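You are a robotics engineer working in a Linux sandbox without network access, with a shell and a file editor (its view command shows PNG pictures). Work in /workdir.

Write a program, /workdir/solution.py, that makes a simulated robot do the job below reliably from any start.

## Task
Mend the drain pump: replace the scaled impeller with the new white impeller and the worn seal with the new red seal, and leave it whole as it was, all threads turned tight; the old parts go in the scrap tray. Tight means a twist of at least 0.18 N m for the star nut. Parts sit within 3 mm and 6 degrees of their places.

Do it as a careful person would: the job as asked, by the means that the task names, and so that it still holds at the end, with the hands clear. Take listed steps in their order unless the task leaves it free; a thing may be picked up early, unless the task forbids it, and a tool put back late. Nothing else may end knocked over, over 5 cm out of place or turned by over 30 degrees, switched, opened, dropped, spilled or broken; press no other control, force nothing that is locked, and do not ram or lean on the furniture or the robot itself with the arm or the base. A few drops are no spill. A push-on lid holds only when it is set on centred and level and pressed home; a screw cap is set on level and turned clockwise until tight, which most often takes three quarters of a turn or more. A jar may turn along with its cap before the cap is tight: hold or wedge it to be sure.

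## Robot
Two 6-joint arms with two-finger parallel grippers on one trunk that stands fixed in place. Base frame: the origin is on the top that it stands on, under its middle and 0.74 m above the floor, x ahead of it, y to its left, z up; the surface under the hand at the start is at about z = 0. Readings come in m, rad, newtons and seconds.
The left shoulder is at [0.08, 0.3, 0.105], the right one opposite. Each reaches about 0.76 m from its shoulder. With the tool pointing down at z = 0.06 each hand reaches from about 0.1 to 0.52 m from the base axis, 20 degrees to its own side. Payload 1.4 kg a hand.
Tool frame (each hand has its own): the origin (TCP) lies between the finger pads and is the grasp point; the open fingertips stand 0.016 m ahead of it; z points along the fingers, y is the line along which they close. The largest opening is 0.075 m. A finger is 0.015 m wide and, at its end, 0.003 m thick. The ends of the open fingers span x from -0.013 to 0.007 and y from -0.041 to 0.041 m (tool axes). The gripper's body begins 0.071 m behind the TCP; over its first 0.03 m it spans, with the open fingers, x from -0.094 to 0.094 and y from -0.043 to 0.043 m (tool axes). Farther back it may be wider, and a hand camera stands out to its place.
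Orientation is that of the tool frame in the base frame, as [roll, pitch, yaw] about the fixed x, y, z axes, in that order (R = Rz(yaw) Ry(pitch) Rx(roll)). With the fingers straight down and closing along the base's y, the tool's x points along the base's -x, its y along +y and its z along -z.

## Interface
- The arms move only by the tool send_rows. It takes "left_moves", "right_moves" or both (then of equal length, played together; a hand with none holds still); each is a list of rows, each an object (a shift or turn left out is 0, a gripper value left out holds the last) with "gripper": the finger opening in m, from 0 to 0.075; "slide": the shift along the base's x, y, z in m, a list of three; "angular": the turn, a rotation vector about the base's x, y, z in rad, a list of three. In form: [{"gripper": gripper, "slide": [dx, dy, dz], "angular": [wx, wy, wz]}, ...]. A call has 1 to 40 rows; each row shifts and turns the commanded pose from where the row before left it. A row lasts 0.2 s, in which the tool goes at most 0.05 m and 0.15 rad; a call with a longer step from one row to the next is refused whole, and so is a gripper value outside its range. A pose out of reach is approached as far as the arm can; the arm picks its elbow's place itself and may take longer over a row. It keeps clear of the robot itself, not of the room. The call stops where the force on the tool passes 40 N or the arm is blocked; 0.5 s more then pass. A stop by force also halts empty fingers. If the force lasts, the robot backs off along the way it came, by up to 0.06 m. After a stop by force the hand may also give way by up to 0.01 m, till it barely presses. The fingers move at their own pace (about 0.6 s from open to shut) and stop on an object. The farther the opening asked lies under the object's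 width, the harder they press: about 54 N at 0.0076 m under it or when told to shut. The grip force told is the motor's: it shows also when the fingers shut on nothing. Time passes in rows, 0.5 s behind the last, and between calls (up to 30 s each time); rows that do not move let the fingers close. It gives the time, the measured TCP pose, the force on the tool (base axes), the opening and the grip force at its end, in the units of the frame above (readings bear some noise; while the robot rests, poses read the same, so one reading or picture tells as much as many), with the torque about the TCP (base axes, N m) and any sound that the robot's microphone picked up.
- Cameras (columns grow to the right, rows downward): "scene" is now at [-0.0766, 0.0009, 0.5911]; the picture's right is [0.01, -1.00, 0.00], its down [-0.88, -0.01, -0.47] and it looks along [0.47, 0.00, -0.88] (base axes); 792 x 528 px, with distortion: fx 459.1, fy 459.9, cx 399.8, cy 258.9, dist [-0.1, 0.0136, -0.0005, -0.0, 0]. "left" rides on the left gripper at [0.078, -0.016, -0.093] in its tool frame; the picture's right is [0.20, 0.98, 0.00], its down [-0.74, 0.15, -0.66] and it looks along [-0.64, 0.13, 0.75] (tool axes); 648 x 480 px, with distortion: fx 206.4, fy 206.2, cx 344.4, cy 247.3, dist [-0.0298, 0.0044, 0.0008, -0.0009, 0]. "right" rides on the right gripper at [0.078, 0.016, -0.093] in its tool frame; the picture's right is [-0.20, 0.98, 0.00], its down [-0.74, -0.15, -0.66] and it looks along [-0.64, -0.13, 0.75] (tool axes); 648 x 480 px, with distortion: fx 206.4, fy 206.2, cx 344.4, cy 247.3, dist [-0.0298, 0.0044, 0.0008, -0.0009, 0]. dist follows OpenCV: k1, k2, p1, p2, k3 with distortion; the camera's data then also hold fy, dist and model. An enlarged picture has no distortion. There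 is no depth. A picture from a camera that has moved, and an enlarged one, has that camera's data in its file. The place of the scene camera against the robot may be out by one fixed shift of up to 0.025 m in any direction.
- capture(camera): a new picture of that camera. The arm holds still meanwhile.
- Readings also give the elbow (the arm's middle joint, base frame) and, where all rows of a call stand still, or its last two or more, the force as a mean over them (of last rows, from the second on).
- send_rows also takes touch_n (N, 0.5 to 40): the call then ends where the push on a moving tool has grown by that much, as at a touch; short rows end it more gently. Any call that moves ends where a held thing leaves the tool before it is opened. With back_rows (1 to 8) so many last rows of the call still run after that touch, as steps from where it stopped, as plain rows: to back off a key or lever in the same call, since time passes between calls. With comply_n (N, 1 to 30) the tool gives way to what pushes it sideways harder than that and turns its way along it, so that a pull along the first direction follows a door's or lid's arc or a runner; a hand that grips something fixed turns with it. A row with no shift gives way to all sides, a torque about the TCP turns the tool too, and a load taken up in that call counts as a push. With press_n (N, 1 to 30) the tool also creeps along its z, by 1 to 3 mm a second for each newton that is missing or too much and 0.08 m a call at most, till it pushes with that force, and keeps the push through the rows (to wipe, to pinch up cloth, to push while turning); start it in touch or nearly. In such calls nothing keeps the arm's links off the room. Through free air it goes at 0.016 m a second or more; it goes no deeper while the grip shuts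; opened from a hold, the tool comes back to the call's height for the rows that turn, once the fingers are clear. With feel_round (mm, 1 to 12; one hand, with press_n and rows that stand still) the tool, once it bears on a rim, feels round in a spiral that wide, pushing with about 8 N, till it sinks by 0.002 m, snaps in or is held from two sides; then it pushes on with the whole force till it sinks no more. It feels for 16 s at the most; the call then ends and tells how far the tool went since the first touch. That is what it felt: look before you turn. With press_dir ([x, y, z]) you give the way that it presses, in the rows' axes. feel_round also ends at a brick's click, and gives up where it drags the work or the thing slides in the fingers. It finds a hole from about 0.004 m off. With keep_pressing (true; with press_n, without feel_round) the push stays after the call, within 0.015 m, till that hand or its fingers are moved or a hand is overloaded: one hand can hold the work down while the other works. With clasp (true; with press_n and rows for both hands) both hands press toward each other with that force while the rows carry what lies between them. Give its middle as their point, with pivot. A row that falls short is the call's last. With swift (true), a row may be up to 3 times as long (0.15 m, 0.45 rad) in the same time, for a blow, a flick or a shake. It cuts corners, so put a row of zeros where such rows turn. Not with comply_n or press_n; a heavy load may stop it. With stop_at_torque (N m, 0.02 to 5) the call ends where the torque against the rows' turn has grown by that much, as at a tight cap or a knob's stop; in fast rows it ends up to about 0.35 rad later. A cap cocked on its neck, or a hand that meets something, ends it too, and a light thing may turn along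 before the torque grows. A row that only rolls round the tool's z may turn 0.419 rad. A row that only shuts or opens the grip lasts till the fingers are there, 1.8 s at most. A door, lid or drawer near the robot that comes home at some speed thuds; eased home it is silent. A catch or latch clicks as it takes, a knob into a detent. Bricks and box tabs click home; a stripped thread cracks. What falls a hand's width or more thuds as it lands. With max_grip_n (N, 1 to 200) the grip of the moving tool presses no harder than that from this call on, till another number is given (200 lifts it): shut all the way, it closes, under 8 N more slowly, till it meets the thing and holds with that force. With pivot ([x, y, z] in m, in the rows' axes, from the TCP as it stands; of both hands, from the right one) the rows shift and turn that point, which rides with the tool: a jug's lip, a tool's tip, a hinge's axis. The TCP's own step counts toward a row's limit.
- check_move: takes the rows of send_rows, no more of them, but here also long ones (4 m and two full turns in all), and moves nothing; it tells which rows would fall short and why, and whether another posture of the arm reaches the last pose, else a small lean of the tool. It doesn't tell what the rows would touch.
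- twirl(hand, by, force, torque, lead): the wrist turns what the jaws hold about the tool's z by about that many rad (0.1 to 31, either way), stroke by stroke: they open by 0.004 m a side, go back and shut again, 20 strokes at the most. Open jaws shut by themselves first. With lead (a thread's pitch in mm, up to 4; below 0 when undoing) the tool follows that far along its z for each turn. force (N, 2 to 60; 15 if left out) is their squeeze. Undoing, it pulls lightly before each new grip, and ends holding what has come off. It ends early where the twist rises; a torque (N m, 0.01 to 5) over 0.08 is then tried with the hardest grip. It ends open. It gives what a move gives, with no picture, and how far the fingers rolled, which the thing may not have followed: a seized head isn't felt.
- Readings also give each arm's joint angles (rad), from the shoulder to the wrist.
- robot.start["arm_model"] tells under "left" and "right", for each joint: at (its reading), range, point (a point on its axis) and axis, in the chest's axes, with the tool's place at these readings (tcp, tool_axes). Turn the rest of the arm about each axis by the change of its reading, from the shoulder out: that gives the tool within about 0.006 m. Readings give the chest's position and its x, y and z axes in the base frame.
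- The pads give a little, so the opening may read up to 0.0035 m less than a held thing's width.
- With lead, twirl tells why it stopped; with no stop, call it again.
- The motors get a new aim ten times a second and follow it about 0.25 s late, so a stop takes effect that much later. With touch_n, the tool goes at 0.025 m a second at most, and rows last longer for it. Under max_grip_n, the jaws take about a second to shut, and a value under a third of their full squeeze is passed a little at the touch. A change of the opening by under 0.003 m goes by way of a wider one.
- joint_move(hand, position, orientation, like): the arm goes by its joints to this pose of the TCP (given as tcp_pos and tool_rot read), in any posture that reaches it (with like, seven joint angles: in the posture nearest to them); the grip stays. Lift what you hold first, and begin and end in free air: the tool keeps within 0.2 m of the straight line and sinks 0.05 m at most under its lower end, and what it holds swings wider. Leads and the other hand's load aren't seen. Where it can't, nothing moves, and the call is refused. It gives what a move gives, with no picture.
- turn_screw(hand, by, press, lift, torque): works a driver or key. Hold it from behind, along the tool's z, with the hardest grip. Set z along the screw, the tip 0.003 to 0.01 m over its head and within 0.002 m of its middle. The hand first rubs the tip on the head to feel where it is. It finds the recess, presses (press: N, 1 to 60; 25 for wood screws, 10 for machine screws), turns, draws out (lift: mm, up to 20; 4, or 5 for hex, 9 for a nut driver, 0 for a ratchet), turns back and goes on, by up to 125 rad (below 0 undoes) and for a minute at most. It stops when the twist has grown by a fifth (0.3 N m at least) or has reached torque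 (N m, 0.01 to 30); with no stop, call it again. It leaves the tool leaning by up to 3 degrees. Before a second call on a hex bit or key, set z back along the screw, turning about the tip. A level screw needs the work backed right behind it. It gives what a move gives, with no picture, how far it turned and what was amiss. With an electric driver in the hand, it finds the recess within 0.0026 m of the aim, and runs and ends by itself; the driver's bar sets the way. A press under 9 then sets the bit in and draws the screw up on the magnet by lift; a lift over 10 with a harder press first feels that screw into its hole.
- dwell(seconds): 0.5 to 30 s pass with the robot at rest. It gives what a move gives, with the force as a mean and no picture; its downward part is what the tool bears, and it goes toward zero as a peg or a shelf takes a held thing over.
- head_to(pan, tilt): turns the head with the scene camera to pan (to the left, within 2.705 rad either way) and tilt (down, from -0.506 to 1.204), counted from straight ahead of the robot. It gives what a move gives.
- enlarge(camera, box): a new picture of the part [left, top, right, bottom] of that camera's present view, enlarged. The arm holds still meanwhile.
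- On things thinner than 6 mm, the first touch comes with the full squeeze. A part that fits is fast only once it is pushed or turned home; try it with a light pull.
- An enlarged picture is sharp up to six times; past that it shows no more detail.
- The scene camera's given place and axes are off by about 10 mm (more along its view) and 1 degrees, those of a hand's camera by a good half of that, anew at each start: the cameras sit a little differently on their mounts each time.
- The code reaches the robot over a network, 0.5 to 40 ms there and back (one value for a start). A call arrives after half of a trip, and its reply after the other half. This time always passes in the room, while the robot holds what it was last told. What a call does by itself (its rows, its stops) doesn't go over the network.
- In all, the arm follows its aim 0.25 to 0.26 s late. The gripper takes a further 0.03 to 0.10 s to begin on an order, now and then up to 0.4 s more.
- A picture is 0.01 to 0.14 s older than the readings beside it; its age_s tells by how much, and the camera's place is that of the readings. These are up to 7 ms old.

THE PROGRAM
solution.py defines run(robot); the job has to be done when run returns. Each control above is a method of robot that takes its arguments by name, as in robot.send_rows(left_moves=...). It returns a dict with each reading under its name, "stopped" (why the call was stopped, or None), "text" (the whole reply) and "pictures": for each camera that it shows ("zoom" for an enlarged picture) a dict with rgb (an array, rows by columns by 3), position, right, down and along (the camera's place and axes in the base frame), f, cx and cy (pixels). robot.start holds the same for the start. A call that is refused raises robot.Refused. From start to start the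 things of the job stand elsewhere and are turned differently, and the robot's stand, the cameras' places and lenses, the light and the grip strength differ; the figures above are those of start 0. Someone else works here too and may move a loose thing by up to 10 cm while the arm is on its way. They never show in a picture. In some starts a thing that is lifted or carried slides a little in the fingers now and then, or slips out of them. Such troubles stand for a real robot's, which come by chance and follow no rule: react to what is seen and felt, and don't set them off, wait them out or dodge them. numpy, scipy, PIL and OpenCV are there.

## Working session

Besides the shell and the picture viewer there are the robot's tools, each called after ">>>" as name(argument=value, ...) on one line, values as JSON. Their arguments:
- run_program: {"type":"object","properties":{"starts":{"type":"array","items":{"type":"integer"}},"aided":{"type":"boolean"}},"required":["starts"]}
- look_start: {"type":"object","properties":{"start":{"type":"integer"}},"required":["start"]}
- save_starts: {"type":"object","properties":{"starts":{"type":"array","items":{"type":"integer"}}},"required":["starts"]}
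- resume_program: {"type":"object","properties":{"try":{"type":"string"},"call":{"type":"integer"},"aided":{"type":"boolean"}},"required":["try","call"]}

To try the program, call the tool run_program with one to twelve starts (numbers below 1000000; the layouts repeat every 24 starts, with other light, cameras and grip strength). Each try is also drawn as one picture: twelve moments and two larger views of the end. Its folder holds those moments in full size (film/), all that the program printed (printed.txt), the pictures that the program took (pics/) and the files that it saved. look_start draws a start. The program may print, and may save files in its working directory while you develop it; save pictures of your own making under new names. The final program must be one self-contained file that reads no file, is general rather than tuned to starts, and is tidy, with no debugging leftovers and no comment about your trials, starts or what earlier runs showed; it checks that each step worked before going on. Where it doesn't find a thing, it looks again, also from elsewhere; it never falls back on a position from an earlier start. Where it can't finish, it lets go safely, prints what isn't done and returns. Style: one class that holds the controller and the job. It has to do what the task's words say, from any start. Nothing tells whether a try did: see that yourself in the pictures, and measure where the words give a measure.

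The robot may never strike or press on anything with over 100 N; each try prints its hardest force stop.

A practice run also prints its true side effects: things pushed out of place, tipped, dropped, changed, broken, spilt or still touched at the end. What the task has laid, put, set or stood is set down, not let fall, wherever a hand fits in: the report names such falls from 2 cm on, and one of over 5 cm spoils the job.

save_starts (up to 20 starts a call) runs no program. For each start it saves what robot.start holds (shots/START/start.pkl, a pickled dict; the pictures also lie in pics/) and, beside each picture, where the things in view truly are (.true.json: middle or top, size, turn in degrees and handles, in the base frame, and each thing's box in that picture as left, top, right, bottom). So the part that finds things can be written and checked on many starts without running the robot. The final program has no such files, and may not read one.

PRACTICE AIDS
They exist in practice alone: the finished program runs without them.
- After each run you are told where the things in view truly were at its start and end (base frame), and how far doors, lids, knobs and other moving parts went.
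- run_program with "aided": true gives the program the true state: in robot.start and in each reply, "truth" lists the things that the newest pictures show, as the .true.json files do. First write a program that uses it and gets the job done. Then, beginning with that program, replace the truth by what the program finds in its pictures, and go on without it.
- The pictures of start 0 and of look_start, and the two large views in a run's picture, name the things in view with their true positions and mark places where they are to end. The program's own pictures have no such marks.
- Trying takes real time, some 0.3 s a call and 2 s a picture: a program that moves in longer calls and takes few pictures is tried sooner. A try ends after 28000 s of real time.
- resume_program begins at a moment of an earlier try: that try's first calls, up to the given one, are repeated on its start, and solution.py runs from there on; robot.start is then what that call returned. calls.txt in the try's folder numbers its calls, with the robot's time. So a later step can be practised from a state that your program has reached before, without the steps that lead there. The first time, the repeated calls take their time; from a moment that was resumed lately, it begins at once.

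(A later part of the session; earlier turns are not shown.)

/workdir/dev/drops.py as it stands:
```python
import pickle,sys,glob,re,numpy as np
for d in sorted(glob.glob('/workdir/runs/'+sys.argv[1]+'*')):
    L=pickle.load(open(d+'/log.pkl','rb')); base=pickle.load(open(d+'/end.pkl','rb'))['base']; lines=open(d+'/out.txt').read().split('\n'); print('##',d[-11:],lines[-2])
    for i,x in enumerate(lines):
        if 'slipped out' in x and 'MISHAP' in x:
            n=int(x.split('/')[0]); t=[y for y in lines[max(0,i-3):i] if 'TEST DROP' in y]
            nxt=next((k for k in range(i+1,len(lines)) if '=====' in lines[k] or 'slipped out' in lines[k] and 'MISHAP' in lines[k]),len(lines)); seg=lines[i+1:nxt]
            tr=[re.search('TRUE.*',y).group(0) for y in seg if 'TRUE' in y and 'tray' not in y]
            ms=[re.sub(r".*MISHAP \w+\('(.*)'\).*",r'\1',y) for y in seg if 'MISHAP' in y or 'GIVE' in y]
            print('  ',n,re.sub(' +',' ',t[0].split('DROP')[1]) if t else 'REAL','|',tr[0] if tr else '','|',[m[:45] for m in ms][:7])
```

>>> run_program(starts=[70,71,72,73,74,75,76,77,78,79,80,81], aided=true)

```text
start 70: the program ran to its end; ended at 1382 s after 849 calls; force stops 0; side effects: dp old seal was dropped, not set down; picture: runs/022_start70/film.png
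truly, at the start (base frame, m): white impeller middle [0.004, -0.147, 0.027], turned 3.0 degrees; red seal middle [0.115, -0.498, 0.021], turned -97.0 degrees; pump housing middle [0.167, -0.15, 0.091], turned -90.0 degrees; clamp ring middle [0.2, -0.15, 0.097], turned -90.0 degrees; star nut middle [0.243, -0.15, 0.105], turned -90.0 degrees; star nut middle [0.156, -0.1, 0.105], turned -90.0 degrees; star nut middle [0.156, -0.2, 0.105], turned -90.0 degrees; worn seal middle [0.185, -0.15, 0.058], turned -90.0 degrees; scrap top [0.226, 0.083, 0.004], turned -66.0 degrees; pump leaflet middle [0.437, -0.118, 0.133], turned -90.0 degrees; spares block middle [0.118, -0.466, 0.011], turned -97.0 degrees; scrap tray middle [0.226, 0.083, 0.015], turned -66.0 degrees; bench meter middle [0.49, -0.61, 0.045], turned -90.0 degrees; second bench meter range knob middle [0.363, -0.671, 0.05], turned to 0.0 degrees (shut 0.0, open 180.0)
truly, at the end (base frame, m): red seal middle [0.185, -0.15, 0.058], turned -19.0 degrees; pump housing middle [0.167, -0.15, 0.091], turned -90.0 degrees; clamp ring middle [0.2, -0.149, 0.097], turned -90.0 degrees; star nut middle [0.243, -0.15, 0.105], turned 14.0 degrees; star nut middle [0.156, -0.1, 0.105], turned 1.0 degrees; star nut middle [0.156, -0.2, 0.105], turned 120.0 degrees; scaled impeller middle [0.217, 0.113, 0.031], turned 174.0 degrees; worn seal middle [0.246, 0.053, 0.007], turned -8.0 degrees; scrap top [0.23, 0.082, 0.004], turned -66.0 degrees; spares block middle [0.118, -0.466, 0.011], turned -97.0 degrees; second bench meter range knob middle [0.363, -0.671, 0.05], turned to 0.0 degrees (shut 0.0, open 180.0); bench meter middle [0.49, -0.61, 0.045], turned -90.0 degrees
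truly, parts that move: second bench meter range knob turns from 0 (shut) to 180 (open) degrees: 0 at the start, 0 to 0 on the way, 0 at the end

start 71: the program ran to its end; ended at 827 s after 390 calls; force stops 0; side effects: dp impeller is still touched; picture: runs/022_start71/film.png
truly, at the start (base frame, m): white impeller middle [0.09, -0.469, 0.027], turned 122.0 degrees; red seal middle [0.243, -0.421, 0.021], turned -128.0 degrees; pump housing middle [0.167, -0.15, 0.091], turned -90.0 degrees; clamp ring middle [0.2, -0.15, 0.097], turned -90.0 degrees; star nut middle [0.243, -0.15, 0.105], turned -90.0 degrees; star nut middle [0.156, -0.1, 0.105], turned -90.0 degrees; star nut middle [0.156, -0.2, 0.105], turned -90.0 degrees; scrap top [0.247, 0.064, 0.004], turned -89.0 degrees; pump leaflet middle [0.482, -0.228, 0.133], turned -91.0 degrees; spares block middle [0.263, -0.396, 0.011], turned -128.0 degrees; scrap tray middle [0.247, 0.064, 0.015], turned -89.0 degrees; bench meter middle [0.49, -0.61, 0.045], turned -90.0 degrees
truly, at the end (base frame, m): white impeller middle [0.129, 0.097, 0.092], turned -78.0 degrees; red seal middle [0.243, -0.421, 0.021], turned -128.0 degrees; pump housing middle [0.246, -0.318, 0.033], turned 150.0 degrees; clamp ring middle [0.055, -0.611, 0.009], turned 111.0 degrees; star nut middle [0.235, -0.293, 0.013], turned -62.0 degrees; star nut middle [0.139, -0.571, 0.013], turned -157.0 degrees; scaled impeller middle [0.249, 0.101, 0.031], turned -71.0 degrees; worn seal middle [0.251, 0.037, 0.007], turned -33.0 degrees; scrap top [0.247, 0.064, 0.004], turned -89.0 degrees; scrap tray middle [0.247, 0.064, 0.015], turned -89.0 degrees
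truly, parts that move: second bench meter range knob turns from 0 (shut) to 180 (open) degrees: 0 at the start, 0 to 0 on the way, 0 at the end
Stopped because there is no free place for the white impeller. Not done: fit the white impeller, fit the red seal, fit the housing, fit the clamp ring, screw on the first nut, screw on the second nut, screw on the third nut, tighten the first nut, tighten the second nut, tighten the third nut, clear the hands.
The hand could not be cleared: there is no free place for the white impeller.

start 72: the program ran to its end; ended at 1739 s after 996 calls; force stops 0; side effects: none; picture: runs/022_start72/film.png
truly, at the start (base frame, m): white impeller middle [0.254, -0.384, 0.027], turned 33.0 degrees; red seal middle [0.315, -0.257, 0.021], turned -66.0 degrees; pump housing middle [0.167, 0.0, 0.091], turned -90.0 degrees; clamp ring middle [0.2, 0.0, 0.097], turned -90.0 degrees; star nut middle [0.243, 0.0, 0.105], turned -90.0 degrees; star nut middle [0.156, 0.05, 0.105], turned -90.0 degrees; star nut middle [0.156, -0.05, 0.105], turned -90.0 degrees; worn seal middle [0.185, 0.0, 0.058], turned -90.0 degrees; scrap top [0.262, 0.326, 0.004], turned -112.0 degrees; scrap tray middle [0.262, 0.326, 0.015], turned -112.0 degrees; spares block middle [0.302, -0.228, 0.011], turned -66.0 degrees; bench meter middle [0.49, -0.46, 0.045], turned -90.0 degrees; second bench meter range knob middle [0.363, -0.521, 0.05], turned to 0.0 degrees (shut 0.0, open 180.0); pump leaflet middle [0.486, 0.123, 0.133], turned -83.0 degrees
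truly, at the end (base frame, m): red seal middle [0.185, 0.0, 0.058], turned -79.0 degrees; pump housing middle [0.167, 0.0, 0.091], turned -90.0 degrees; clamp ring middle [0.178, 0.012, 0.097], turned 30.0 degrees; star nut middle [0.243, 0.0, 0.105], turned -38.0 degrees; star nut middle [0.156, 0.05, 0.105], turned 6.0 degrees; star nut middle [0.156, -0.05, 0.105], turned -50.0 degrees; scaled impeller middle [0.249, 0.299, 0.031], turned -22.0 degrees; worn seal middle [0.27, 0.357, 0.007], turned -117.0 degrees; scrap top [0.259, 0.329, 0.004], turned -111.0 degrees; second bench meter range knob middle [0.363, -0.521, 0.05], turned to 0.0 degrees (shut 0.0, open 180.0); scrap tray middle [0.259, 0.329, 0.015], turned -111.0 degrees; bench meter middle [0.49, -0.46, 0.045], turned -90.0 degrees; spares block middle [0.302, -0.228, 0.011], turned -66.0 degrees; door lock middle [0.135, -0.895, 0.01], turned -82.0 degrees; notebook middle [0.505, -0.744, 0.007], turned -95.0 degrees
truly, parts that move: second bench meter range knob turns from 0 (shut) to 180 (open) degrees: 0 at the start, 0 to 0 on the way, 0 at the end

start 73: the program ran to its end; ended at 14656 s after 3091 calls; force stops 0; side effects: none; picture: runs/022_start73/film.png
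truly, at the start (base frame, m): white impeller middle [0.279, -0.328, 0.027], turned 86.0 degrees; red seal middle [0.188, -0.499, 0.021], turned -57.0 degrees; pump housing middle [0.167, -0.15, 0.091], turned -90.0 degrees; clamp ring middle [0.2, -0.15, 0.097], turned -90.0 degrees; star nut middle [0.243, -0.15, 0.105], turned -90.0 degrees; star nut middle [0.156, -0.1, 0.105], turned -90.0 degrees; star nut middle [0.156, -0.2, 0.105], turned -90.0 degrees; scrap top [0.236, 0.103, 0.004], turned -79.0 degrees; spares block middle [0.17, -0.472, 0.011], turned -57.0 degrees; pump leaflet middle [0.45, -0.07, 0.133], turned -94.0 degrees; scrap tray middle [0.236, 0.103, 0.015], turned -79.0 degrees; bench meter middle [0.49, -0.61, 0.045], turned -90.0 degrees; second bench meter range knob middle [0.363, -0.671, 0.05], turned to 0.0 degrees (shut 0.0, open 180.0)
truly, at the end (base frame, m): pump housing middle [0.167, -0.15, 0.091], turned -90.0 degrees; clamp ring middle [0.199, -0.149, 0.097], turned -90.0 degrees; star nut middle [0.243, -0.15, 0.105], turned -30.0 degrees; star nut middle [0.156, -0.1, 0.105], turned -54.0 degrees; star nut middle [0.169, -0.753, 0.013], turned -119.0 degrees; scaled impeller middle [0.233, 0.14, 0.031], turned -72.0 degrees; worn seal middle [0.245, 0.072, 0.007], turned -33.0 degrees; scrap top [0.235, 0.103, 0.004], turned -79.0 degrees; spares block middle [0.17, -0.472, 0.011], turned -57.0 degrees; second bench meter range knob middle [0.363, -0.671, 0.05], turned to 0.0 degrees (shut 0.0, open 180.0); bench meter middle [0.49, -0.61, 0.045], turned -90.0 degrees; scrap tray middle [0.235, 0.103, 0.015], turned -79.0 degrees
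truly, parts that move: second bench meter range knob turns from 0 (shut) to 180 (open) degrees: 0 at the start, 0 to 0 on the way, 0 at the end

start 74: the program ran to its end; ended at 598 s after 301 calls; force stops 0; side effects: dp volute is still touched; picture: runs/022_start74/film.png
truly, at the start (base frame, m): white impeller middle [0.098, -0.123, 0.027], turned -106.0 degrees; red seal middle [0.29, -0.078, 0.021], turned -67.0 degrees; pump housing middle [0.167, 0.15, 0.091], turned -90.0 degrees; clamp ring middle [0.2, 0.15, 0.097], turned -90.0 degrees; star nut middle [0.243, 0.15, 0.105], turned -90.0 degrees; star nut middle [0.156, 0.2, 0.105], turned -90.0 degrees; star nut middle [0.156, 0.1, 0.105], turned -90.0 degrees; worn seal middle [0.185, 0.15, 0.058], turned -90.0 degrees; scrap top [0.23, 0.477, 0.004], turned -54.0 degrees; second bench meter range knob middle [0.363, -0.371, 0.05], turned to 0.0 degrees (shut 0.0, open 180.0); bench meter middle [0.49, -0.31, 0.045], turned -90.0 degrees; pump leaflet middle [0.488, 0.155, 0.133], turned -83.0 degrees; spares block middle [0.277, -0.048, 0.011], turned -67.0 degrees; notebook middle [0.505, -0.594, 0.007], turned -95.0 degrees; scrap tray middle [0.23, 0.477, 0.015], turned -54.0 degrees
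truly, at the end (base frame, m): white impeller middle [0.098, -0.123, 0.027], turned -106.0 degrees; red seal middle [0.29, -0.078, 0.021], turned -67.0 degrees; pump housing middle [0.32, 0.358, 0.101], turned -7.0 degrees; clamp ring middle [0.077, 0.582, 0.009], turned 53.0 degrees; star nut middle [0.178, 0.007, 0.013], turned -59.0 degrees; star nut middle [0.296, 0.292, 0.013], turned 85.0 degrees; star nut middle [0.166, -0.063, 0.013], turned -69.0 degrees; scaled impeller middle [0.185, 0.15, 0.053], turned -90.0 degrees; worn seal middle [0.185, 0.15, 0.059], turned -90.0 degrees; scrap tray middle [0.23, 0.477, 0.015], turned -54.0 degrees; second bench meter range knob middle [0.363, -0.371, 0.05], turned to 0.0 degrees (shut 0.0, open 180.0); pump leaflet middle [0.488, 0.155, 0.133], turned -83.0 degrees; door lock middle [0.135, -0.745, 0.01], turned -82.0 degrees; notebook middle [0.505, -0.594, 0.007], turned -95.0 degrees; bench meter middle [0.49, -0.31, 0.045], turned -90.0 degrees; brown mailer left inner wall middle [0.097, -0.86, 0.002], turned to 0.0 degrees (shut 90.0, open 0.0)
truly, parts that move: second bench meter range knob turns from 0 (shut) to 180 (open) degrees: 0 at the start, 0 to 0 on the way, 0 at the end; brown mailer left inner wall turns from 90 (shut) to 0 (open) degrees: 0 at the start, 0 to 0 on the way, 0 at the end
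Stopped because there is no free place for the housing. Not done: take off the housing, scrap the worn seal, scrap the scaled impeller, fit the white impeller, fit the red seal, fit the housing, fit the clamp ring, screw on the first nut, screw on the second nut, screw on the third nut, tighten the first nut, tighten the second nut, tighten the third nut, clear the hands.
The hand could not be cleared: there is no free place for the housing.

start 75: the program ran to its end; ended at 792 s after 427 calls; force stops 0; side effects: dp old impeller was dropped, not set down; picture: runs/022_start75/film.png
truly, at the start (base frame, m): white impeller middle [0.313, 0.27, 0.027], turned -107.0 degrees; red seal middle [0.305, -0.081, 0.021], turned -57.0 degrees; pump housing middle [0.167, 0.15, 0.091], turned -90.0 degrees; clamp ring middle [0.2, 0.15, 0.097], turned -90.0 degrees; star nut middle [0.243, 0.15, 0.105], turned -90.0 degrees; star nut middle [0.156, 0.2, 0.105], turned -90.0 degrees; star nut middle [0.156, 0.1, 0.105], turned -90.0 degrees; scrap top [0.133, 0.499, 0.004], turned -63.0 degrees; second bench meter range knob middle [0.363, -0.37, 0.05], turned to 0.0 degrees (shut 0.0, open 180.0); pump leaflet middle [0.486, 0.27, 0.133], turned -92.0 degrees; bench meter middle [0.49, -0.31, 0.045], turned -90.0 degrees; spares block middle [0.288, -0.054, 0.011], turned -57.0 degrees; notebook middle [0.505, -0.594, 0.007], turned -95.0 degrees; scrap tray middle [0.133, 0.499, 0.015], turned -63.0 degrees
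truly, at the end (base frame, m): white impeller middle [0.313, 0.27, 0.027], turned -107.0 degrees; red seal middle [0.305, -0.081, 0.021], turned -57.0 degrees; pump housing middle [0.22, 0.295, 0.031], turned -90.0 degrees; clamp ring middle [0.287, 0.52, 0.009], turned 59.0 degrees; star nut middle [0.176, 0.009, 0.013], turned 20.0 degrees; star nut middle [0.262, 0.365, 0.013], turned 68.0 degrees; star nut middle [0.162, -0.063, 0.013], turned -9.0 degrees; scrap tray middle [0.127, 0.502, 0.015], turned -63.0 degrees; second bench meter range knob middle [0.363, -0.37, 0.05], turned to 0.0 degrees (shut 0.0, open 180.0); door lock middle [0.135, -0.745, 0.01], turned -82.0 degrees; notebook middle [0.505, -0.594, 0.007], turned -95.0 degrees; bench meter middle [0.49, -0.31, 0.045], turned -90.0 degrees; brown mailer left inner wall middle [0.097, -0.86, 0.002], turned to 0.0 degrees (shut 90.0, open 0.0)
truly, parts that move: second bench meter range knob turns from 0 (shut) to 180 (open) degrees: 0 at the start, 0 to 0 on the way, 0 at the end; brown mailer left inner wall turns from 90 (shut) to 0 (open) degrees: 0 at the start, 0 to 0 on the way, 0 at the end
Stopped because there is no free place for the scaled impeller. Not done: scrap the scaled impeller, fit the white impeller, fit the red seal, fit the housing, fit the clamp ring, screw on the first nut, screw on the second nut, screw on the third nut, tighten the first nut, tighten the second nut, tighten the third nut, clear the hands.
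The hand could not be cleared: there is no free place for the scaled impeller.

start 76: the program ran to its end; ended at 1445 s after 611 calls; force stops 0; side effects: dp volute is still touched; picture: runs/022_start76/film.png
truly, at the start (base frame, m): white impeller middle [0.289, -0.167, 0.027], turned -168.0 degrees; red seal middle [0.131, -0.517, 0.021], turned -111.0 degrees; pump housing middle [0.167, -0.15, 0.091], turned -90.0 degrees; clamp ring middle [0.2, -0.15, 0.097], turned -90.0 degrees; star nut middle [0.243, -0.15, 0.105], turned -90.0 degrees; star nut middle [0.156, -0.1, 0.105], turned -90.0 degrees; star nut middle [0.156, -0.2, 0.105], turned -90.0 degrees; worn seal middle [0.185, -0.15, 0.058], turned -90.0 degrees; scrap top [0.234, 0.171, 0.004], turned -126.0 degrees; pump leaflet middle [0.505, -0.152, 0.133], turned -91.0 degrees; scrap tray middle [0.234, 0.171, 0.015], turned -126.0 degrees; bench meter middle [0.49, -0.61, 0.045], turned -90.0 degrees; spares block middle [0.143, -0.487, 0.011], turned -111.0 degrees; second bench meter range knob middle [0.363, -0.671, 0.05], turned to 0.0 degrees (shut 0.0, open 180.0)
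truly, at the end (base frame, m): red seal middle [0.185, -0.15, 0.059], turned -52.0 degrees; pump housing middle [0.389, -0.422, 0.102], turned 141.0 degrees; clamp ring middle [0.25, -0.483, 0.009], turned 140.0 degrees; star nut middle [0.178, -0.006, 0.013], turned 109.0 degrees; star nut middle [0.261, -0.004, 0.013], turned -53.0 degrees; star nut middle [0.319, -0.4, 0.013], turned -139.0 degrees; scaled impeller middle [0.215, 0.147, 0.031], turned -64.0 degrees; worn seal middle [0.256, 0.199, 0.007], turned -153.0 degrees; scrap top [0.237, 0.175, 0.004], turned -126.0 degrees; bench meter middle [0.49, -0.61, 0.045], turned -90.0 degrees; second bench meter range knob middle [0.363, -0.671, 0.05], turned to 0.0 degrees (shut 0.0, open 180.0); spares block middle [0.142, -0.487, 0.011], turned -111.0 degrees; pump leaflet middle [0.505, -0.152, 0.133], turned -91.0 degrees; scrap tray middle [0.237, 0.175, 0.015], turned -126.0 degrees
truly, parts that move: second bench meter range knob turns from 0 (shut) to 180 (open) degrees: 0 at the start, 0 to 0 on the way, 0 at the end
Stopped because there is no free place for the housing. Not done: fit the housing, fit the clamp ring, screw on the first nut, screw on the second nut, screw on the third nut, tighten the first nut, tighten the second nut, tighten the third nut, clear the hands.
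The hand could not be cleared: there is no free place for the housing.

start 77: the program ran to its end; ended at 884 s after 523 calls; force stops 0; side effects: dp volute is still touched; picture: runs/022_start77/film.png
truly, at the start (base frame, m): white impeller middle [0.393, -0.246, 0.027], turned 154.0 degrees; red seal middle [0.156, -0.172, 0.021], turned -123.0 degrees; pump housing middle [0.167, 0.05, 0.091], turned -90.0 degrees; clamp ring middle [0.2, 0.05, 0.097], turned -90.0 degrees; star nut middle [0.243, 0.05, 0.105], turned -90.0 degrees; star nut middle [0.156, 0.1, 0.105], turned -90.0 degrees; star nut middle [0.156, 0.0, 0.105], turned -90.0 degrees; worn seal middle [0.185, 0.05, 0.058], turned -90.0 degrees; scrap top [0.26, 0.36, 0.004], turned -64.0 degrees; bench meter middle [0.49, -0.41, 0.045], turned -90.0 degrees; scrap tray middle [0.26, 0.36, 0.015], turned -64.0 degrees; second bench meter range knob middle [0.363, -0.471, 0.05], turned to 0.0 degrees (shut 0.0, open 180.0); pump leaflet middle [0.503, 0.092, 0.133], turned -94.0 degrees; spares block middle [0.173, -0.145, 0.011], turned -123.0 degrees; notebook middle [0.505, -0.694, 0.007], turned -95.0 degrees
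truly, at the end (base frame, m): white impeller middle [0.185, 0.05, 0.053], turned 168.0 degrees; red seal middle [0.186, 0.05, 0.059], turned -19.0 degrees; pump housing middle [0.05, -0.071, 0.098], turned -80.0 degrees; clamp ring middle [0.128, 0.523, 0.009], turned 24.0 degrees; star nut middle [0.285, 0.187, 0.013], turned 9.0 degrees; star nut middle [0.214, 0.201, 0.013], turned 50.0 degrees; star nut middle [0.318, 0.116, 0.013], turned 126.0 degrees; scaled impeller middle [0.245, 0.399, 0.031], turned 2.0 degrees; worn seal middle [0.273, 0.338, 0.007], turned -56.0 degrees; scrap top [0.257, 0.365, 0.004], turned -63.0 degrees; spares block middle [0.173, -0.144, 0.011], turned -122.0 degrees; scrap tray middle [0.257, 0.365, 0.015], turned -63.0 degrees
truly, parts that move: second bench meter range knob turns from 0 (shut) to 180 (open) degrees: 0 at the start, 0 to 0 on the way, 0 at the end
Stopped because there is no free place for the housing. Not done: fit the housing, fit the clamp ring, screw on the first nut, screw on the second nut, screw on the third nut, tighten the first nut, tighten the second nut, tighten the third nut, clear the hands.
The hand could not be cleared: there is no free place for the housing.

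start 78: the program ran to its end; ended at 1339 s after 859 calls; force stops 0; side effects: none; picture: runs/022_start78/film.png
truly, at the start (base frame, m): white impeller middle [0.211, -0.193, 0.027], turned 50.0 degrees; red seal middle [0.262, -0.423, 0.021], turned -102.0 degrees; pump housing middle [0.167, -0.05, 0.091], turned -90.0 degrees; clamp ring middle [0.2, -0.05, 0.097], turned -90.0 degrees; star nut middle [0.243, -0.05, 0.105], turned -90.0 degrees; star nut middle [0.156, 0.0, 0.105], turned -90.0 degrees; star nut middle [0.156, -0.1, 0.105], turned -90.0 degrees; worn seal middle [0.185, -0.05, 0.058], turned -90.0 degrees; scrap top [0.288, 0.243, 0.004], turned -103.0 degrees; scrap tray middle [0.288, 0.243, 0.015], turned -103.0 degrees; spares block middle [0.269, -0.392, 0.011], turned -102.0 degrees; bench meter middle [0.49, -0.51, 0.045], turned -90.0 degrees; second bench meter range knob middle [0.363, -0.571, 0.05], turned to 0.0 degrees (shut 0.0, open 180.0); pump leaflet middle [0.482, 0.004, 0.133], turned -90.0 degrees
truly, at the end (base frame, m): red seal middle [0.185, -0.05, 0.058], turned -155.0 degrees; pump housing middle [0.166, -0.05, 0.091], turned -90.0 degrees; clamp ring middle [0.199, -0.049, 0.097], turned -90.0 degrees; star nut middle [0.243, -0.05, 0.105], turned 14.0 degrees; star nut middle [0.156, 0.0, 0.105], turned 7.0 degrees; star nut middle [0.156, -0.1, 0.105], turned -2.0 degrees; scaled impeller middle [0.284, 0.209, 0.031], turned -41.0 degrees; worn seal middle [0.298, 0.269, 0.007], turned 19.0 degrees; scrap top [0.288, 0.243, 0.004], turned -102.0 degrees; spares block middle [0.269, -0.392, 0.011], turned -102.0 degrees; second bench meter range knob middle [0.363, -0.571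, 0.05], turned to 0.0 degrees (shut 0.0, open 180.0); scrap tray middle [0.288, 0.243, 0.015], turned -102.0 degrees; bench meter middle [0.49, -0.51, 0.045], turned -90.0 degrees
truly, parts that move: second bench meter range knob turns from 0 (shut) to 180 (open) degrees: 0 at the start, 0 to 0 on the way, 0 at the end

start 79: the program ran to its end; ended at 1474 s after 883 calls; force stops 0; side effects: none; picture: runs/022_start79/film.png
truly, at the start (base frame, m): white impeller middle [0.182, -0.186, 0.027], turned -109.0 degrees; red seal middle [0.112, -0.076, 0.021], turned -121.0 degrees; pump housing middle [0.167, 0.15, 0.091], turned -90.0 degrees; clamp ring middle [0.2, 0.15, 0.097], turned -90.0 degrees; star nut middle [0.243, 0.15, 0.105], turned -90.0 degrees; star nut middle [0.156, 0.2, 0.105], turned -90.0 degrees; star nut middle [0.156, 0.1, 0.105], turned -90.0 degrees; worn seal middle [0.185, 0.15, 0.058], turned -90.0 degrees; scrap top [0.217, 0.376, 0.004], turned -75.0 degrees; second bench meter range knob middle [0.363, -0.371, 0.05], turned to 0.0 degrees (shut 0.0, open 180.0); bench meter middle [0.49, -0.31, 0.045], turned -90.0 degrees; scrap tray middle [0.217, 0.376, 0.015], turned -75.0 degrees; pump leaflet middle [0.462, 0.148, 0.133], turned -90.0 degrees; notebook middle [0.505, -0.594, 0.007], turned -95.0 degrees; spares block middle [0.128, -0.049, 0.011], turned -121.0 degrees
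truly, at the end (base frame, m): red seal middle [0.185, 0.15, 0.058], turned -61.0 degrees; pump housing middle [0.167, 0.151, 0.091], turned -90.0 degrees; clamp ring middle [0.178, 0.163, 0.097], turned 30.0 degrees; star nut middle [0.243, 0.15, 0.105], turned 161.0 degrees; star nut middle [0.156, 0.2, 0.105], turned 4.0 degrees; star nut middle [0.156, 0.1, 0.105], turned 4.0 degrees; scaled impeller middle [0.216, 0.418, 0.031], turned 77.0 degrees; worn seal middle [0.226, 0.348, 0.007], turned -118.0 degrees; scrap top [0.22, 0.377, 0.004], turned -75.0 degrees; scrap tray middle [0.22, 0.377, 0.015], turned -75.0 degrees; second bench meter range knob middle [0.363, -0.371, 0.05], turned to 0.0 degrees (shut 0.0, open 180.0); door lock middle [0.135, -0.745, 0.01], turned -82.0 degrees; notebook middle [0.505, -0.594, 0.007], turned -95.0 degrees; bench meter middle [0.49, -0.31, 0.045], turned -90.0 degrees; brown mailer left inner wall middle [0.097, -0.86, 0.002], turned to 0.0 degrees (shut 90.0, open 0.0); brown mailer left wall top middle [0.097, -0.894, 0.002], turned to 0.0 degrees (shut 90.0, open 0.0)
truly, parts that move: second bench meter range knob turns from 0 (shut) to 180 (open) degrees: 0 at the start, 0 to 0 on the way, 0 at the end; brown mailer left inner wall turns from 90 (shut) to 0 (open) degrees: 0 at the start, 0 to 0 on the way, 0 at the end; brown mailer left wall top turns from 90 (shut) to 0 (open) degrees: 0 at the start, 0 to 0 on the way, 0 at the end

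start 80: the program ran to its end; ended at 758 s after 376 calls; force stops 2, the hardest at 44 N; side effects: dp old impeller is still touched; dp old impeller was dropped, not set down; picture: runs/022_start80/film.png
truly, at the start (base frame, m): white impeller middle [0.232, -0.35, 0.027], turned 138.0 degrees; red seal middle [0.148, -0.53, 0.021], turned -64.0 degrees; pump housing middle [0.167, -0.15, 0.091], turned -90.0 degrees; clamp ring middle [0.2, -0.15, 0.097], turned -90.0 degrees; star nut middle [0.243, -0.15, 0.105], turned -90.0 degrees; star nut middle [0.156, -0.1, 0.105], turned -90.0 degrees; star nut middle [0.156, -0.2, 0.105], turned -90.0 degrees; worn seal middle [0.185, -0.15, 0.058], turned -90.0 degrees; scrap top [0.162, 0.104, 0.004], turned -62.0 degrees; pump leaflet middle [0.472, -0.174, 0.133], turned -94.0 degrees; spares block middle [0.134, -0.501, 0.011], turned -64.0 degrees; scrap tray middle [0.162, 0.104, 0.015], turned -62.0 degrees; bench meter middle [0.49, -0.61, 0.045], turned -90.0 degrees; second bench meter range knob middle [0.363, -0.671, 0.05], turned to 0.0 degrees (shut 0.0, open 180.0)
truly, at the end (base frame, m): white impeller middle [0.232, -0.35, 0.027], turned 138.0 degrees; red seal middle [0.148, -0.53, 0.021], turned -64.0 degrees; pump housing middle [0.272, -0.577, 0.031], turned 139.0 degrees; clamp ring middle [0.06, -0.627, 0.009], turned 139.0 degrees; star nut middle [0.244, -0.018, 0.012], turned 35.0 degrees; star nut middle [0.234, -0.437, 0.013], turned -89.0 degrees; star nut middle [0.236, -0.508, 0.013], turned -178.0 degrees; scaled impeller middle [0.291, -0.105, 0.04], turned -45.0 degrees; worn seal middle [0.178, 0.081, 0.007], turned -24.0 degrees; scrap top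 [0.161, 0.104, 0.004], turned -62.0 degrees; spares block middle [0.134, -0.501, 0.011], turned -64.0 degrees; pump leaflet middle [0.489, -0.175, 0.133], turned -97.0 degrees; scrap tray middle [0.161, 0.104, 0.015], turned -62.0 degrees; second bench meter range knob middle [0.363, -0.671, 0.05], turned to 0.0 degrees (shut 0.0, open 180.0); bench meter middle [0.49, -0.61, 0.045], turned -90.0 degrees
truly, parts that move: second bench meter range knob turns from 0 (shut) to 180 (open) degrees: 0 at the start, 0 to 0 on the way, 0 at the end
Stopped because the left arm was stopped: stopped in row 9 (left hand): the arm was blocked (hand on something outside); the commanded pose is now the measured one. Not done: scrap the scaled impeller, fit the white impeller, fit the red seal, fit the housing, fit the clamp ring, screw on the first nut, screw on the second nut, screw on the third nut, tighten the first nut, tighten the second nut, tighten the third nut, clear the hands.
The hand could not be cleared: the left arm was stopped: stopped in row 8 (left hand): the arm was blocked (hand on something outside); the commanded pose is now the measured one.

start 81: the program ran to its end; ended at 1356 s after 829 calls; force stops 0; side effects: dp old seal was dropped, not set down; picture: runs/022_start81/film.png
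truly, at the start (base frame, m): white impeller middle [0.308, 0.279, 0.027], turned 97.0 degrees; red seal middle [0.171, -0.149, 0.021], turned -59.0 degrees; pump housing middle [0.167, 0.15, 0.091], turned -90.0 degrees; clamp ring middle [0.2, 0.15, 0.097], turned -90.0 degrees; star nut middle [0.243, 0.15, 0.105], turned -90.0 degrees; star nut middle [0.156, 0.2, 0.105], turned -90.0 degrees; star nut middle [0.156, 0.1, 0.105], turned -90.0 degrees; scrap top [0.198, 0.503, 0.004], turned -112.0 degrees; second bench meter range knob middle [0.363, -0.371, 0.05], turned to 0.0 degrees (shut 0.0, open 180.0); bench meter middle [0.49, -0.31, 0.045], turned -90.0 degrees; pump leaflet middle [0.509, 0.097, 0.133], turned -92.0 degrees; scrap tray middle [0.198, 0.503, 0.015], turned -112.0 degrees; spares block middle [0.154, -0.122, 0.011], turned -59.0 degrees; notebook middle [0.505, -0.594, 0.007], turned -95.0 degrees
truly, at the end (base frame, m): white impeller middle [0.185, 0.151, 0.053], turned -175.0 degrees; red seal middle [0.185, 0.15, 0.058], turned -79.0 degrees; pump housing middle [0.167, 0.15, 0.091], turned -90.0 degrees; clamp ring middle [0.178, 0.162, 0.097], turned 30.0 degrees; star nut middle [0.243, 0.15, 0.105], turned -84.0 degrees; star nut middle [0.156, 0.2, 0.105], turned -33.0 degrees; star nut middle [0.156, 0.1, 0.105], turned -47.0 degrees; scrap tray middle [0.197, 0.504, 0.015], turned -111.0 degrees; second bench meter range knob middle [0.363, -0.371, 0.05], turned to 0.0 degrees (shut 0.0, open 180.0); door lock middle [0.135, -0.745, 0.01], turned -82.0 degrees; notebook middle [0.505, -0.594, 0.007], turned -95.0 degrees; bench meter middle [0.49, -0.31, 0.045], turned -90.0 degrees; brown mailer left inner wall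 middle [0.097, -0.86, 0.002], turned to 0.0 degrees (shut 90.0, open 0.0); spares block middle [0.154, -0.121, 0.011], turned -59.0 degrees; brown mailer left wall top middle [0.097, -0.894, 0.002], turned to 0.0 degrees (shut 90.0, open 0.0)
truly, parts that move: second bench meter range knob turns from 0 (shut) to 180 (open) degrees: 0 at the start, 0 to 0 on the way, 0 at the end; brown mailer left inner wall turns from 90 (shut) to 0 (open) degrees: 0 at the start, 0 to 0 on the way, 0 at the end; brown mailer left wall top turns from 90 (shut) to 0 (open) degrees: 0 at the start, 0 to 0 on the way, 0 at the end
```

```bash
cd /workdir; cp -r src src_v7; python3 dev/drops.py 022 | cut -c1-330
```

```text
## 022_start70 849/1382 END real 2276
   274  worn seal 21 27 [ 243.4 45.2 185. ] | TRUE [243, 39, 7] yaw -8.0 tilt 0 | []
   426  housing 10 32 [ 264.8 -374.8 185. ] | TRUE [348, -373, 31] yaw -154.0 tilt 0 | []
   671  third nut 18 32 [ 268.5 -315. 185. ] | TRUE [243, -150, 105] yaw 34.0 tilt 0 | []
## 022_start71 390/826 END real 1433
   239  housing 18 31 [ 259.4 -365.2 185. ] | TRUE [246, -318, 33] yaw 150.0 tilt 7 | ['the housing is not where it was']
   330  white impeller 3 39 [ 88.8 -468.8 166.2] | TRUE [117, -509, 17] yaw 111.0 tilt 74 | ['369/777 GIVE UP there is no free place for th']
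## 022_start72 996/1738 END real 2747
   272  worn seal 7 31 [ 193.1 29.9 185. ] | TRUE [163, 135, 3] yaw -124.0 tilt 180 | []
   354 REAL | TRUE [254, -387, 27] yaw 34.0 tilt 0 | []
   451  housing 18 25 [197.4 -70.8 185. ] | TRUE [328, -103, 19] yaw -107.0 tilt 107 | ['nothing bears the housing', 'nothing bears the housing', 'the right arm was stopped: out of reach']
   651 REAL | TRUE [198, -483, 9] yaw 137.0 tilt 0 | []
   671  clamp ring 14 39 [ 248.1 -392.3 185. ] | TRUE [200, -482, 9] yaw 137.0 tilt 0 | []
   808  second nut 1 19 [350.2 -82.7 88.8] | TRUE [348, -78, 13] yaw 69.0 tilt 0 | []
## 022_start73 3091/14656 END real 19378
   384  housing 8 35 [ 240.9 -498.5 185. ] | TRUE [248, -501, 22] yaw -69.0 tilt 97 | []
   648  third nut 7 38 [ 114.7 -545.3 185. ] | TRUE [169, -753, 13] yaw -119.0 tilt 180 | ['the third nut does not stay in one place', 'the third nut does not stay in one place', 'the third nut does not stay in one place', 'the third nut is not where it was', 'the third nut is not where it was']
## 022_start74 301/596 END real 963
   235  housing 15 36 [ 273.7 265.8 185. ] | TRUE [199, 249, 23] yaw -133.0 tilt 107 | ['281/575 GIVE UP there is no free place for th']
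## 022_start75 427/790 END real 1251
   232  clamp ring 18 34 [ 259.4 365.1 185. ] | TRUE [264, 381, 9] yaw 3.0 tilt 0 | []
   323  scaled impeller 19 29 [ 200. 456.6 185. ] | TRUE [218, 627, 17] yaw -101.0 tilt 74 | ['the scaled impeller cannot be brought to the ', '407/761 GIVE UP there is no free place for th']
## 022_start76 611/1445 END real 2214
   344  white impeller 12 19 [ 208.8 -151.8 185. ] | TRUE [147, -375, 17] yaw -67.0 tilt 74 | []
   551  housing 17 39 [ 208.8 -448.4 185. ] | TRUE [235, -467, 28] yaw 97.0 tilt 80 | ['589/1401 GIVE UP there is no free place for t']
## 022_start77 523/880 END real 1417
   374  red seal 4 34 [ 152.3 -170.1 164.5] | TRUE [155, -162, 20] yaw -113.0 tilt 22 | []
   457  housing 10 30 [ 284.1 18.4 185. ] | TRUE [364, 50, 19] yaw 123.0 tilt 107 | ['523/880 GIVE UP there is no free place for th']
## 022_start78 859/1339 END real 2048
   260  housing 0 17 [186.3 -50. 164. ] | TRUE [167, -50, 92] yaw -90.0 tilt 0 | []
   311  worn seal 14 22 [ 269.1 197.1 185. ] | TRUE [273, 230, 7] yaw 29.0 tilt 180 | []
   441  red seal 27 29 [185.9 -49.8 108.1] | TRUE [188, -61, 62] yaw 4.0 tilt 54 | []
## 022_start79 883/1474 END real 2452
   222  clamp ring 7 36 [ 251.3 216. 185. ] | TRUE [322, 271, 9] yaw -29.0 tilt 0 | []
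   265  housing 10 26 [ 266.4 261.7 185. ] | TRUE [295, 195, 31] yaw -26.0 tilt 0 | []
   310  worn seal 8 18 [ 255.8 224.3 185. ] | TRUE [256, 229, 11] yaw 40.0 tilt 162 | []
   357  scaled impeller 17 23 [ 255.3 375.4 185. ] | TRUE [274, 366, 31] yaw -25.0 tilt 37 | []
   455  red seal 13 31 [ 149.4 13.5 185. ] | TRUE [149, -2, 16] yaw -94.0 tilt 17 | []
   621  first nut 0 23 [ 250.6 11.6 68.1] | TRUE [252, 10, 13] yaw 112.0 tilt 0 | []
## 022_start80 376/758 END real 1170
   72  first nut 7 28 [ 259.9 -236.9 185. ] | TRUE [281, -254, 13] yaw 171.0 tilt 180 | ['something is in the way of the first nut']
   324  scaled impeller 6 29 [ 179.2 -101.6 185. ] | TRUE [285, -116, 16] yaw -49.0 tilt 74 | ['the scaled impeller is not where it was', 'the left arm was stopped: stopped in row 7 (l', 'the left arm was stopped: stopped in row 7 (l', 'the left arm was stopped: stopped in row 8 (l', 'the left arm was stopped: stopped in row 9 (
## 022_start81 829/1356 END real 2250
   254  worn seal 23 25 [ 210.4 533.1 144.4] | TRUE [212, 530, 7] yaw -24.0 tilt 0 | []
   330  white impeller 5 19 [ 285.1 258.2 185. ] | TRUE [292, 214, 17] yaw 137.0 tilt 74 | ['the white impeller is not where it was']
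   477  housing 4 16 [ 238.1 336. 185. ] | TRUE [226, 334, 31] yaw -89.0 tilt 0 | []
   531 REAL | TRUE [380, 465, 9] yaw -33.0 tilt 0 | []
```

```bash
cd /workdir; for s in 71 74 75 76 77; do echo "## $s"; tail -n 22 runs/022_start$s/out.txt | grep -v 'pump q' | cut -c1-210 | sed 's/  */ /g' | tail -n 17; done
```

```text
## 71
369/777 GIVE UP there is no free place for the white impeller
370/777 park white impeller [320. -88. 0.] [ 0.6 -0.7 0.8]
372/788 held q0.71 moved [-0. 0. -0. 0. -0.1 0. ]
373/788 place taken 35 155
374/788 park white impeller [ 200. -616. 0.] [ 0. -0.9 0. ]
376/797 held q0.69 moved [ 0. 0. -0. -0. -0. -0.]
377/797 place taken 23 157
378/797 park white impeller [ 320. -268. 0.] [-0.2 -0.9 -0.2]
380/805 held q0.62 moved [-0. 0. -0. 0. -0. -0.]
381/805 place taken 27 155
382/805 park white impeller [ 284. -616. 0.] [-0.5 -0.8 -0.5]
384/813 held q0.68 moved [ 0. -0. 0. 0. 0. -0.1]
385/813 place taken 35 159
386/813 park white impeller [ 128. 104. 0.] [ 0.2 -0.9 0.2]
389/826 held q0.72 moved [ 0. -0. 0. 0. 0.1 0. ]
390/826 place taken 23 155
390/826 END real 1433
## 74
281/575 GIVE UP there is no free place for the housing
282/575 park housing [ 308. 356. 0.] [-0.4 0.1 1.3]
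284/579 held q0.71 moved [ 0. -0. 0. 0. -0. -0.]
285/579 place taken 12 363
286/579 park housing [ 308. 356. 0.] [-0.4 0.1 1.3]
288/583 held q0.70 moved [ 0. 0. 0. 0. -0. 0.]
289/583 place taken 12 363
290/583 park housing [ 308. 356. 0.] [-0.4 0.1 1.3]
292/587 held q0.70 moved [-0. -0. 0. -0. 0. -0.]
293/587 place taken 12 363
294/587 park housing [ 308. 356. 0.] [-0.4 0.1 1.3]
296/591 held q0.71 moved [-0. 0. -0. 0. -0. 0.]
297/591 place taken 12 363
298/591 park housing [ 308. 356. 0.] [-0.4 0.1 1.3]
300/596 held q0.70 moved [-0. -0. 0. 0. -0. -0.]
301/596 place taken 12 363
301/596 END real 963
## 75
407/761 GIVE UP there is no free place for the scaled impeller
408/761 park scaled impeller [ 68. 656. 0.] [-0.9 -0.5 -1.1]
410/766 held q0.01 moved [-0. -0.5 -0.1 0. 0. 67. ]
411/766 place taken 53 155
412/766 park scaled impeller [ 272. 620. 0.] [-1. -0.2 -1.4]
414/772 held q0.12 moved [ 1.8 11.6 14.2 9.4 -7.6 -2.6]
415/772 place taken 54 151
416/772 park scaled impeller [ 332. 404. 0.] [-0.3 -1. -0.2]
418/778 held q0.31 moved [-1.3 0.2 5.8 -2.8 1.8 24.1]
419/778 place taken 49 157
420/778 park scaled impeller [ 320. 608. 0.] [-0.9 -0.5 -1.1]
422/785 held q0.01 moved [ 0.2 0.1 -0. 0. -0. 44.7]
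423/785 place taken 62 159
424/785 park scaled impeller [ 128. 680. 0.] [-0.8 -0.6 -0.9]
426/790 held q0.01 moved [ 0. 0. 0.4 0. 0. -0. ]
427/790 place taken 53 155
427/790 END real 1251
## 76
589/1401 GIVE UP there is no free place for the housing
590/1401 park housing [ 212. -604. 0.] [ 0. -1. 0.]
592/1406 held q0.75 moved [ 0. -0.1 0. 0. 0. 0.1]
593/1406 place taken 104 368
594/1406 park housing [ 152. 68. 0.] [ 0. -1. 0.]
597/1417 held q0.62 moved [ 0.3 -0.7 0.4 0.6 -0.5 -0.4]
598/1417 place taken 76 365
599/1417 park housing [332. -4. 0.] [ 0.6 -0.8 0.6]
601/1425 held q0.65 moved [ 0. -0.1 -0. -0.1 -0. -0. ]
602/1425 place taken 134 369
603/1425 park housing [ 140. -664. 0.] [-0.1 -1. -0.1]
606/1439 held q0.74 moved [-0.4 0.8 -0.4 -0.5 0.5 0.5]
607/1439 place taken 67 368
608/1439 park housing [ 380. -436. 0.] [ 0. -1. 0.]
610/1445 held q0.73 moved [-0. -0.2 0. -0.1 0. -0.1]
611/1445 place taken 102 367
611/1445 END real 2214
## 77
503/846 standing q0.75 [-0.8 -0. -1.1 0.2 -0.2 0.1] TRUE [97, -82, 23] yaw 97.0 tilt 90
507/852 held q0.76 moved [ 0.2 0.2 0.8 -0.4 0.3 -0.2]
508/852 park housing [ 320. 8. 0.] [ 0.1 -0.9 0.1]
510/860 held q0.61 moved [ 0.3 -0.1 0.3 0.5 -0.1 -0.2]
511/860 place taken 14 363
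512/860 park housing [ 92. -100. 0.] [ 0.6 -0.7 0.8]
514/869 held q0.71 moved [-0.5 0.3 -0.3 -0.3 0.3 0.3]
515/869 place taken 17 355
516/869 park housing [128. -76. 0.] [ 0.5 -0.8 0.5]
518/873 held q0.66 moved [ 0.2 -0.1 -0. -0.1 0. 0. ]
519/873 place taken 31 363
520/873 park housing [ 68. -64. 0.] [ 0.7 -0.7 0.8]
522/880 held q0.65 moved [ 0. -0.1 -0.1 -0.2 -0.3 0. ]
523/880 place taken 29 367
523/880 FATAL there is no free place for the housing TRUE [50, -71, 98] yaw -80.0 tilt 1
523/880 GIVE UP there is no free place for the housing
523/880 END real 1417
```

```bash
cd /workdir; ls; wc -l src/*; cat build.py; cat dev/harness.py
```

```text
build.py
cps
dev
pics
runs
shots
solution.py
src
src_v1
src_v2
src_v3
src_v4
src_v5
src_v6
src_v7
start0
v
  206 src/a_geom.py
  141 src/b_parts.py
  235 src/c_vision.py
  151 src/d_arm.py
 1136 src/e_job.py
 1869 total
import sys,glob,re
src=''.join(open(f).read() for f in sorted(glob.glob('/workdir/src/[a-e]_*.py')))
a=dict(x.split('=',1) for x in sys.argv[1:] if '=' in x)
if 'final' in sys.argv:
    src=''.join(l for l in src.splitlines(True) if not l.rstrip().endswith('#D'))
else:
    src+='\nRESUME=%r; STOP=%r\n'%(a.get('resume'),a.get('stop'))+open('/workdir/dev/harness.py').read()
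    if 'extra' in a: src+=open(a['extra']).read()
compile(src,'s','exec'); open('/workdir/solution.py','w').write(src)

import pickle, traceback, time
np.set_printoptions(suppress=True, precision=1, linewidth=220, sign=" ")
class Spy:
    def __init__(s, robot): s.__dict__.update(r=robot, start=robot.start, Refused=robot.Refused, log=[], tag="", job=None)
    def __getattr__(s, name):
        def call(**k):
            r = getattr(s.r, name)(**k); j = s.job
            s.log.append(dict(name=name, tag=s.tag, k=k, r={a: b for a, b in r.items() if a not in ("pictures", "truth")},
                pics={c: {a: b for a, b in p.items() if a != "rgb"} for c, p in r.get("pictures", {}).items()},
                job=pickle.dumps(state(j, False)) if r.get("pictures") else None, truth=r.get("truth")))
            return r
        return call
def state(j, full=True):
    d = {k: v for k, v in j.__dict__.items() if k not in ("robot", "out") and (full or k not in ("free", "tall"))}
    d["reading"] = {k: v for k, v in d["reading"].items() if k not in ("pictures", "truth", "arm_model")}
    return d
class Dev(PumpRepair):
    def note(s, *a): print("%d/%.0f" % (s.base + len(s.robot.log), s.reading["clock"]), *["%.2f" % x if isinstance(x, float) else x for x in a], file=s.out, flush=True)
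    def true(s, name):
        t = next((l["truth"] for l in s.robot.log[::-1] if l["truth"]), None)
        if not t or name is None: return ""
        key = {"housing": "pump housing"}.get(name, "star nut" if "nut" in name else name); p = s.where[name][:2, 3]
        c = sorted((x for x in t if x["name"] == key), key=lambda x: np.linalg.norm(np.array(x["centre"][:2]) * 1e3 - p))
        return "TRUE %s yaw %s tilt %s" % ([round(v * 1e3) for v in c[0]["centre"]], c[0]["yaw"], c[0]["tilt"]) if c else ""
    def bug(s, e):
        if type(e) is not LookupError: s.note(traceback.format_exc())
    def skip(s, label):
        if label in s.past: return True
        s.note("=====", label); s.calls = s.base + len(s.robot.log)
        pickle.dump(state(s), open("cp_%d.pkl" % s.calls, "wb")); s.past.append(label)
        if label == STOP: raise KeyboardInterrupt
def run(robot):
    spy = Spy(robot); t0 = time.time()
    if RESUME:
        j = Dev.__new__(Dev); j.__dict__.update(pickle.load(open(RESUME, "rb"))); j.robot = spy; j.base = j.calls; j.reading.update(robot.start)
        j.__dict__.setdefault("fallen", {j.dropped} - {None})
    else:
        j = Dev(spy); j.past = []; j.base = 0
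    spy.job = j; j.out = open("out.txt", "w")
    try: j.work()
    except KeyboardInterrupt: pass
    except Exception: j.note(traceback.format_exc()); print(traceback.format_exc()[-400:])
    finally:
        j.note("END real %.0f" % (time.time() - t0)); pickle.dump(spy.log, open("log.pkl", "wb")); pickle.dump(state(j), open("end.pkl", "wb"))
def _go_on(s, step, *a):
    if a and a[0] in s.__dict__.setdefault("lost", set()): return
    try: return PumpRepair.persist(s, step, *a)
    except RuntimeError as e:
        s.note("FATAL", e, s.true(a[0] if a else None)); s.lost |= set(a)
        if len(s.lost) > 2 or not a or a[0] in s.fitted or s.held: raise
        if a[0] in ("housing", "clamp ring"): s.lost |= {"clamp ring", *NUTS}
        s.dropped = None; s.get_clear()
```

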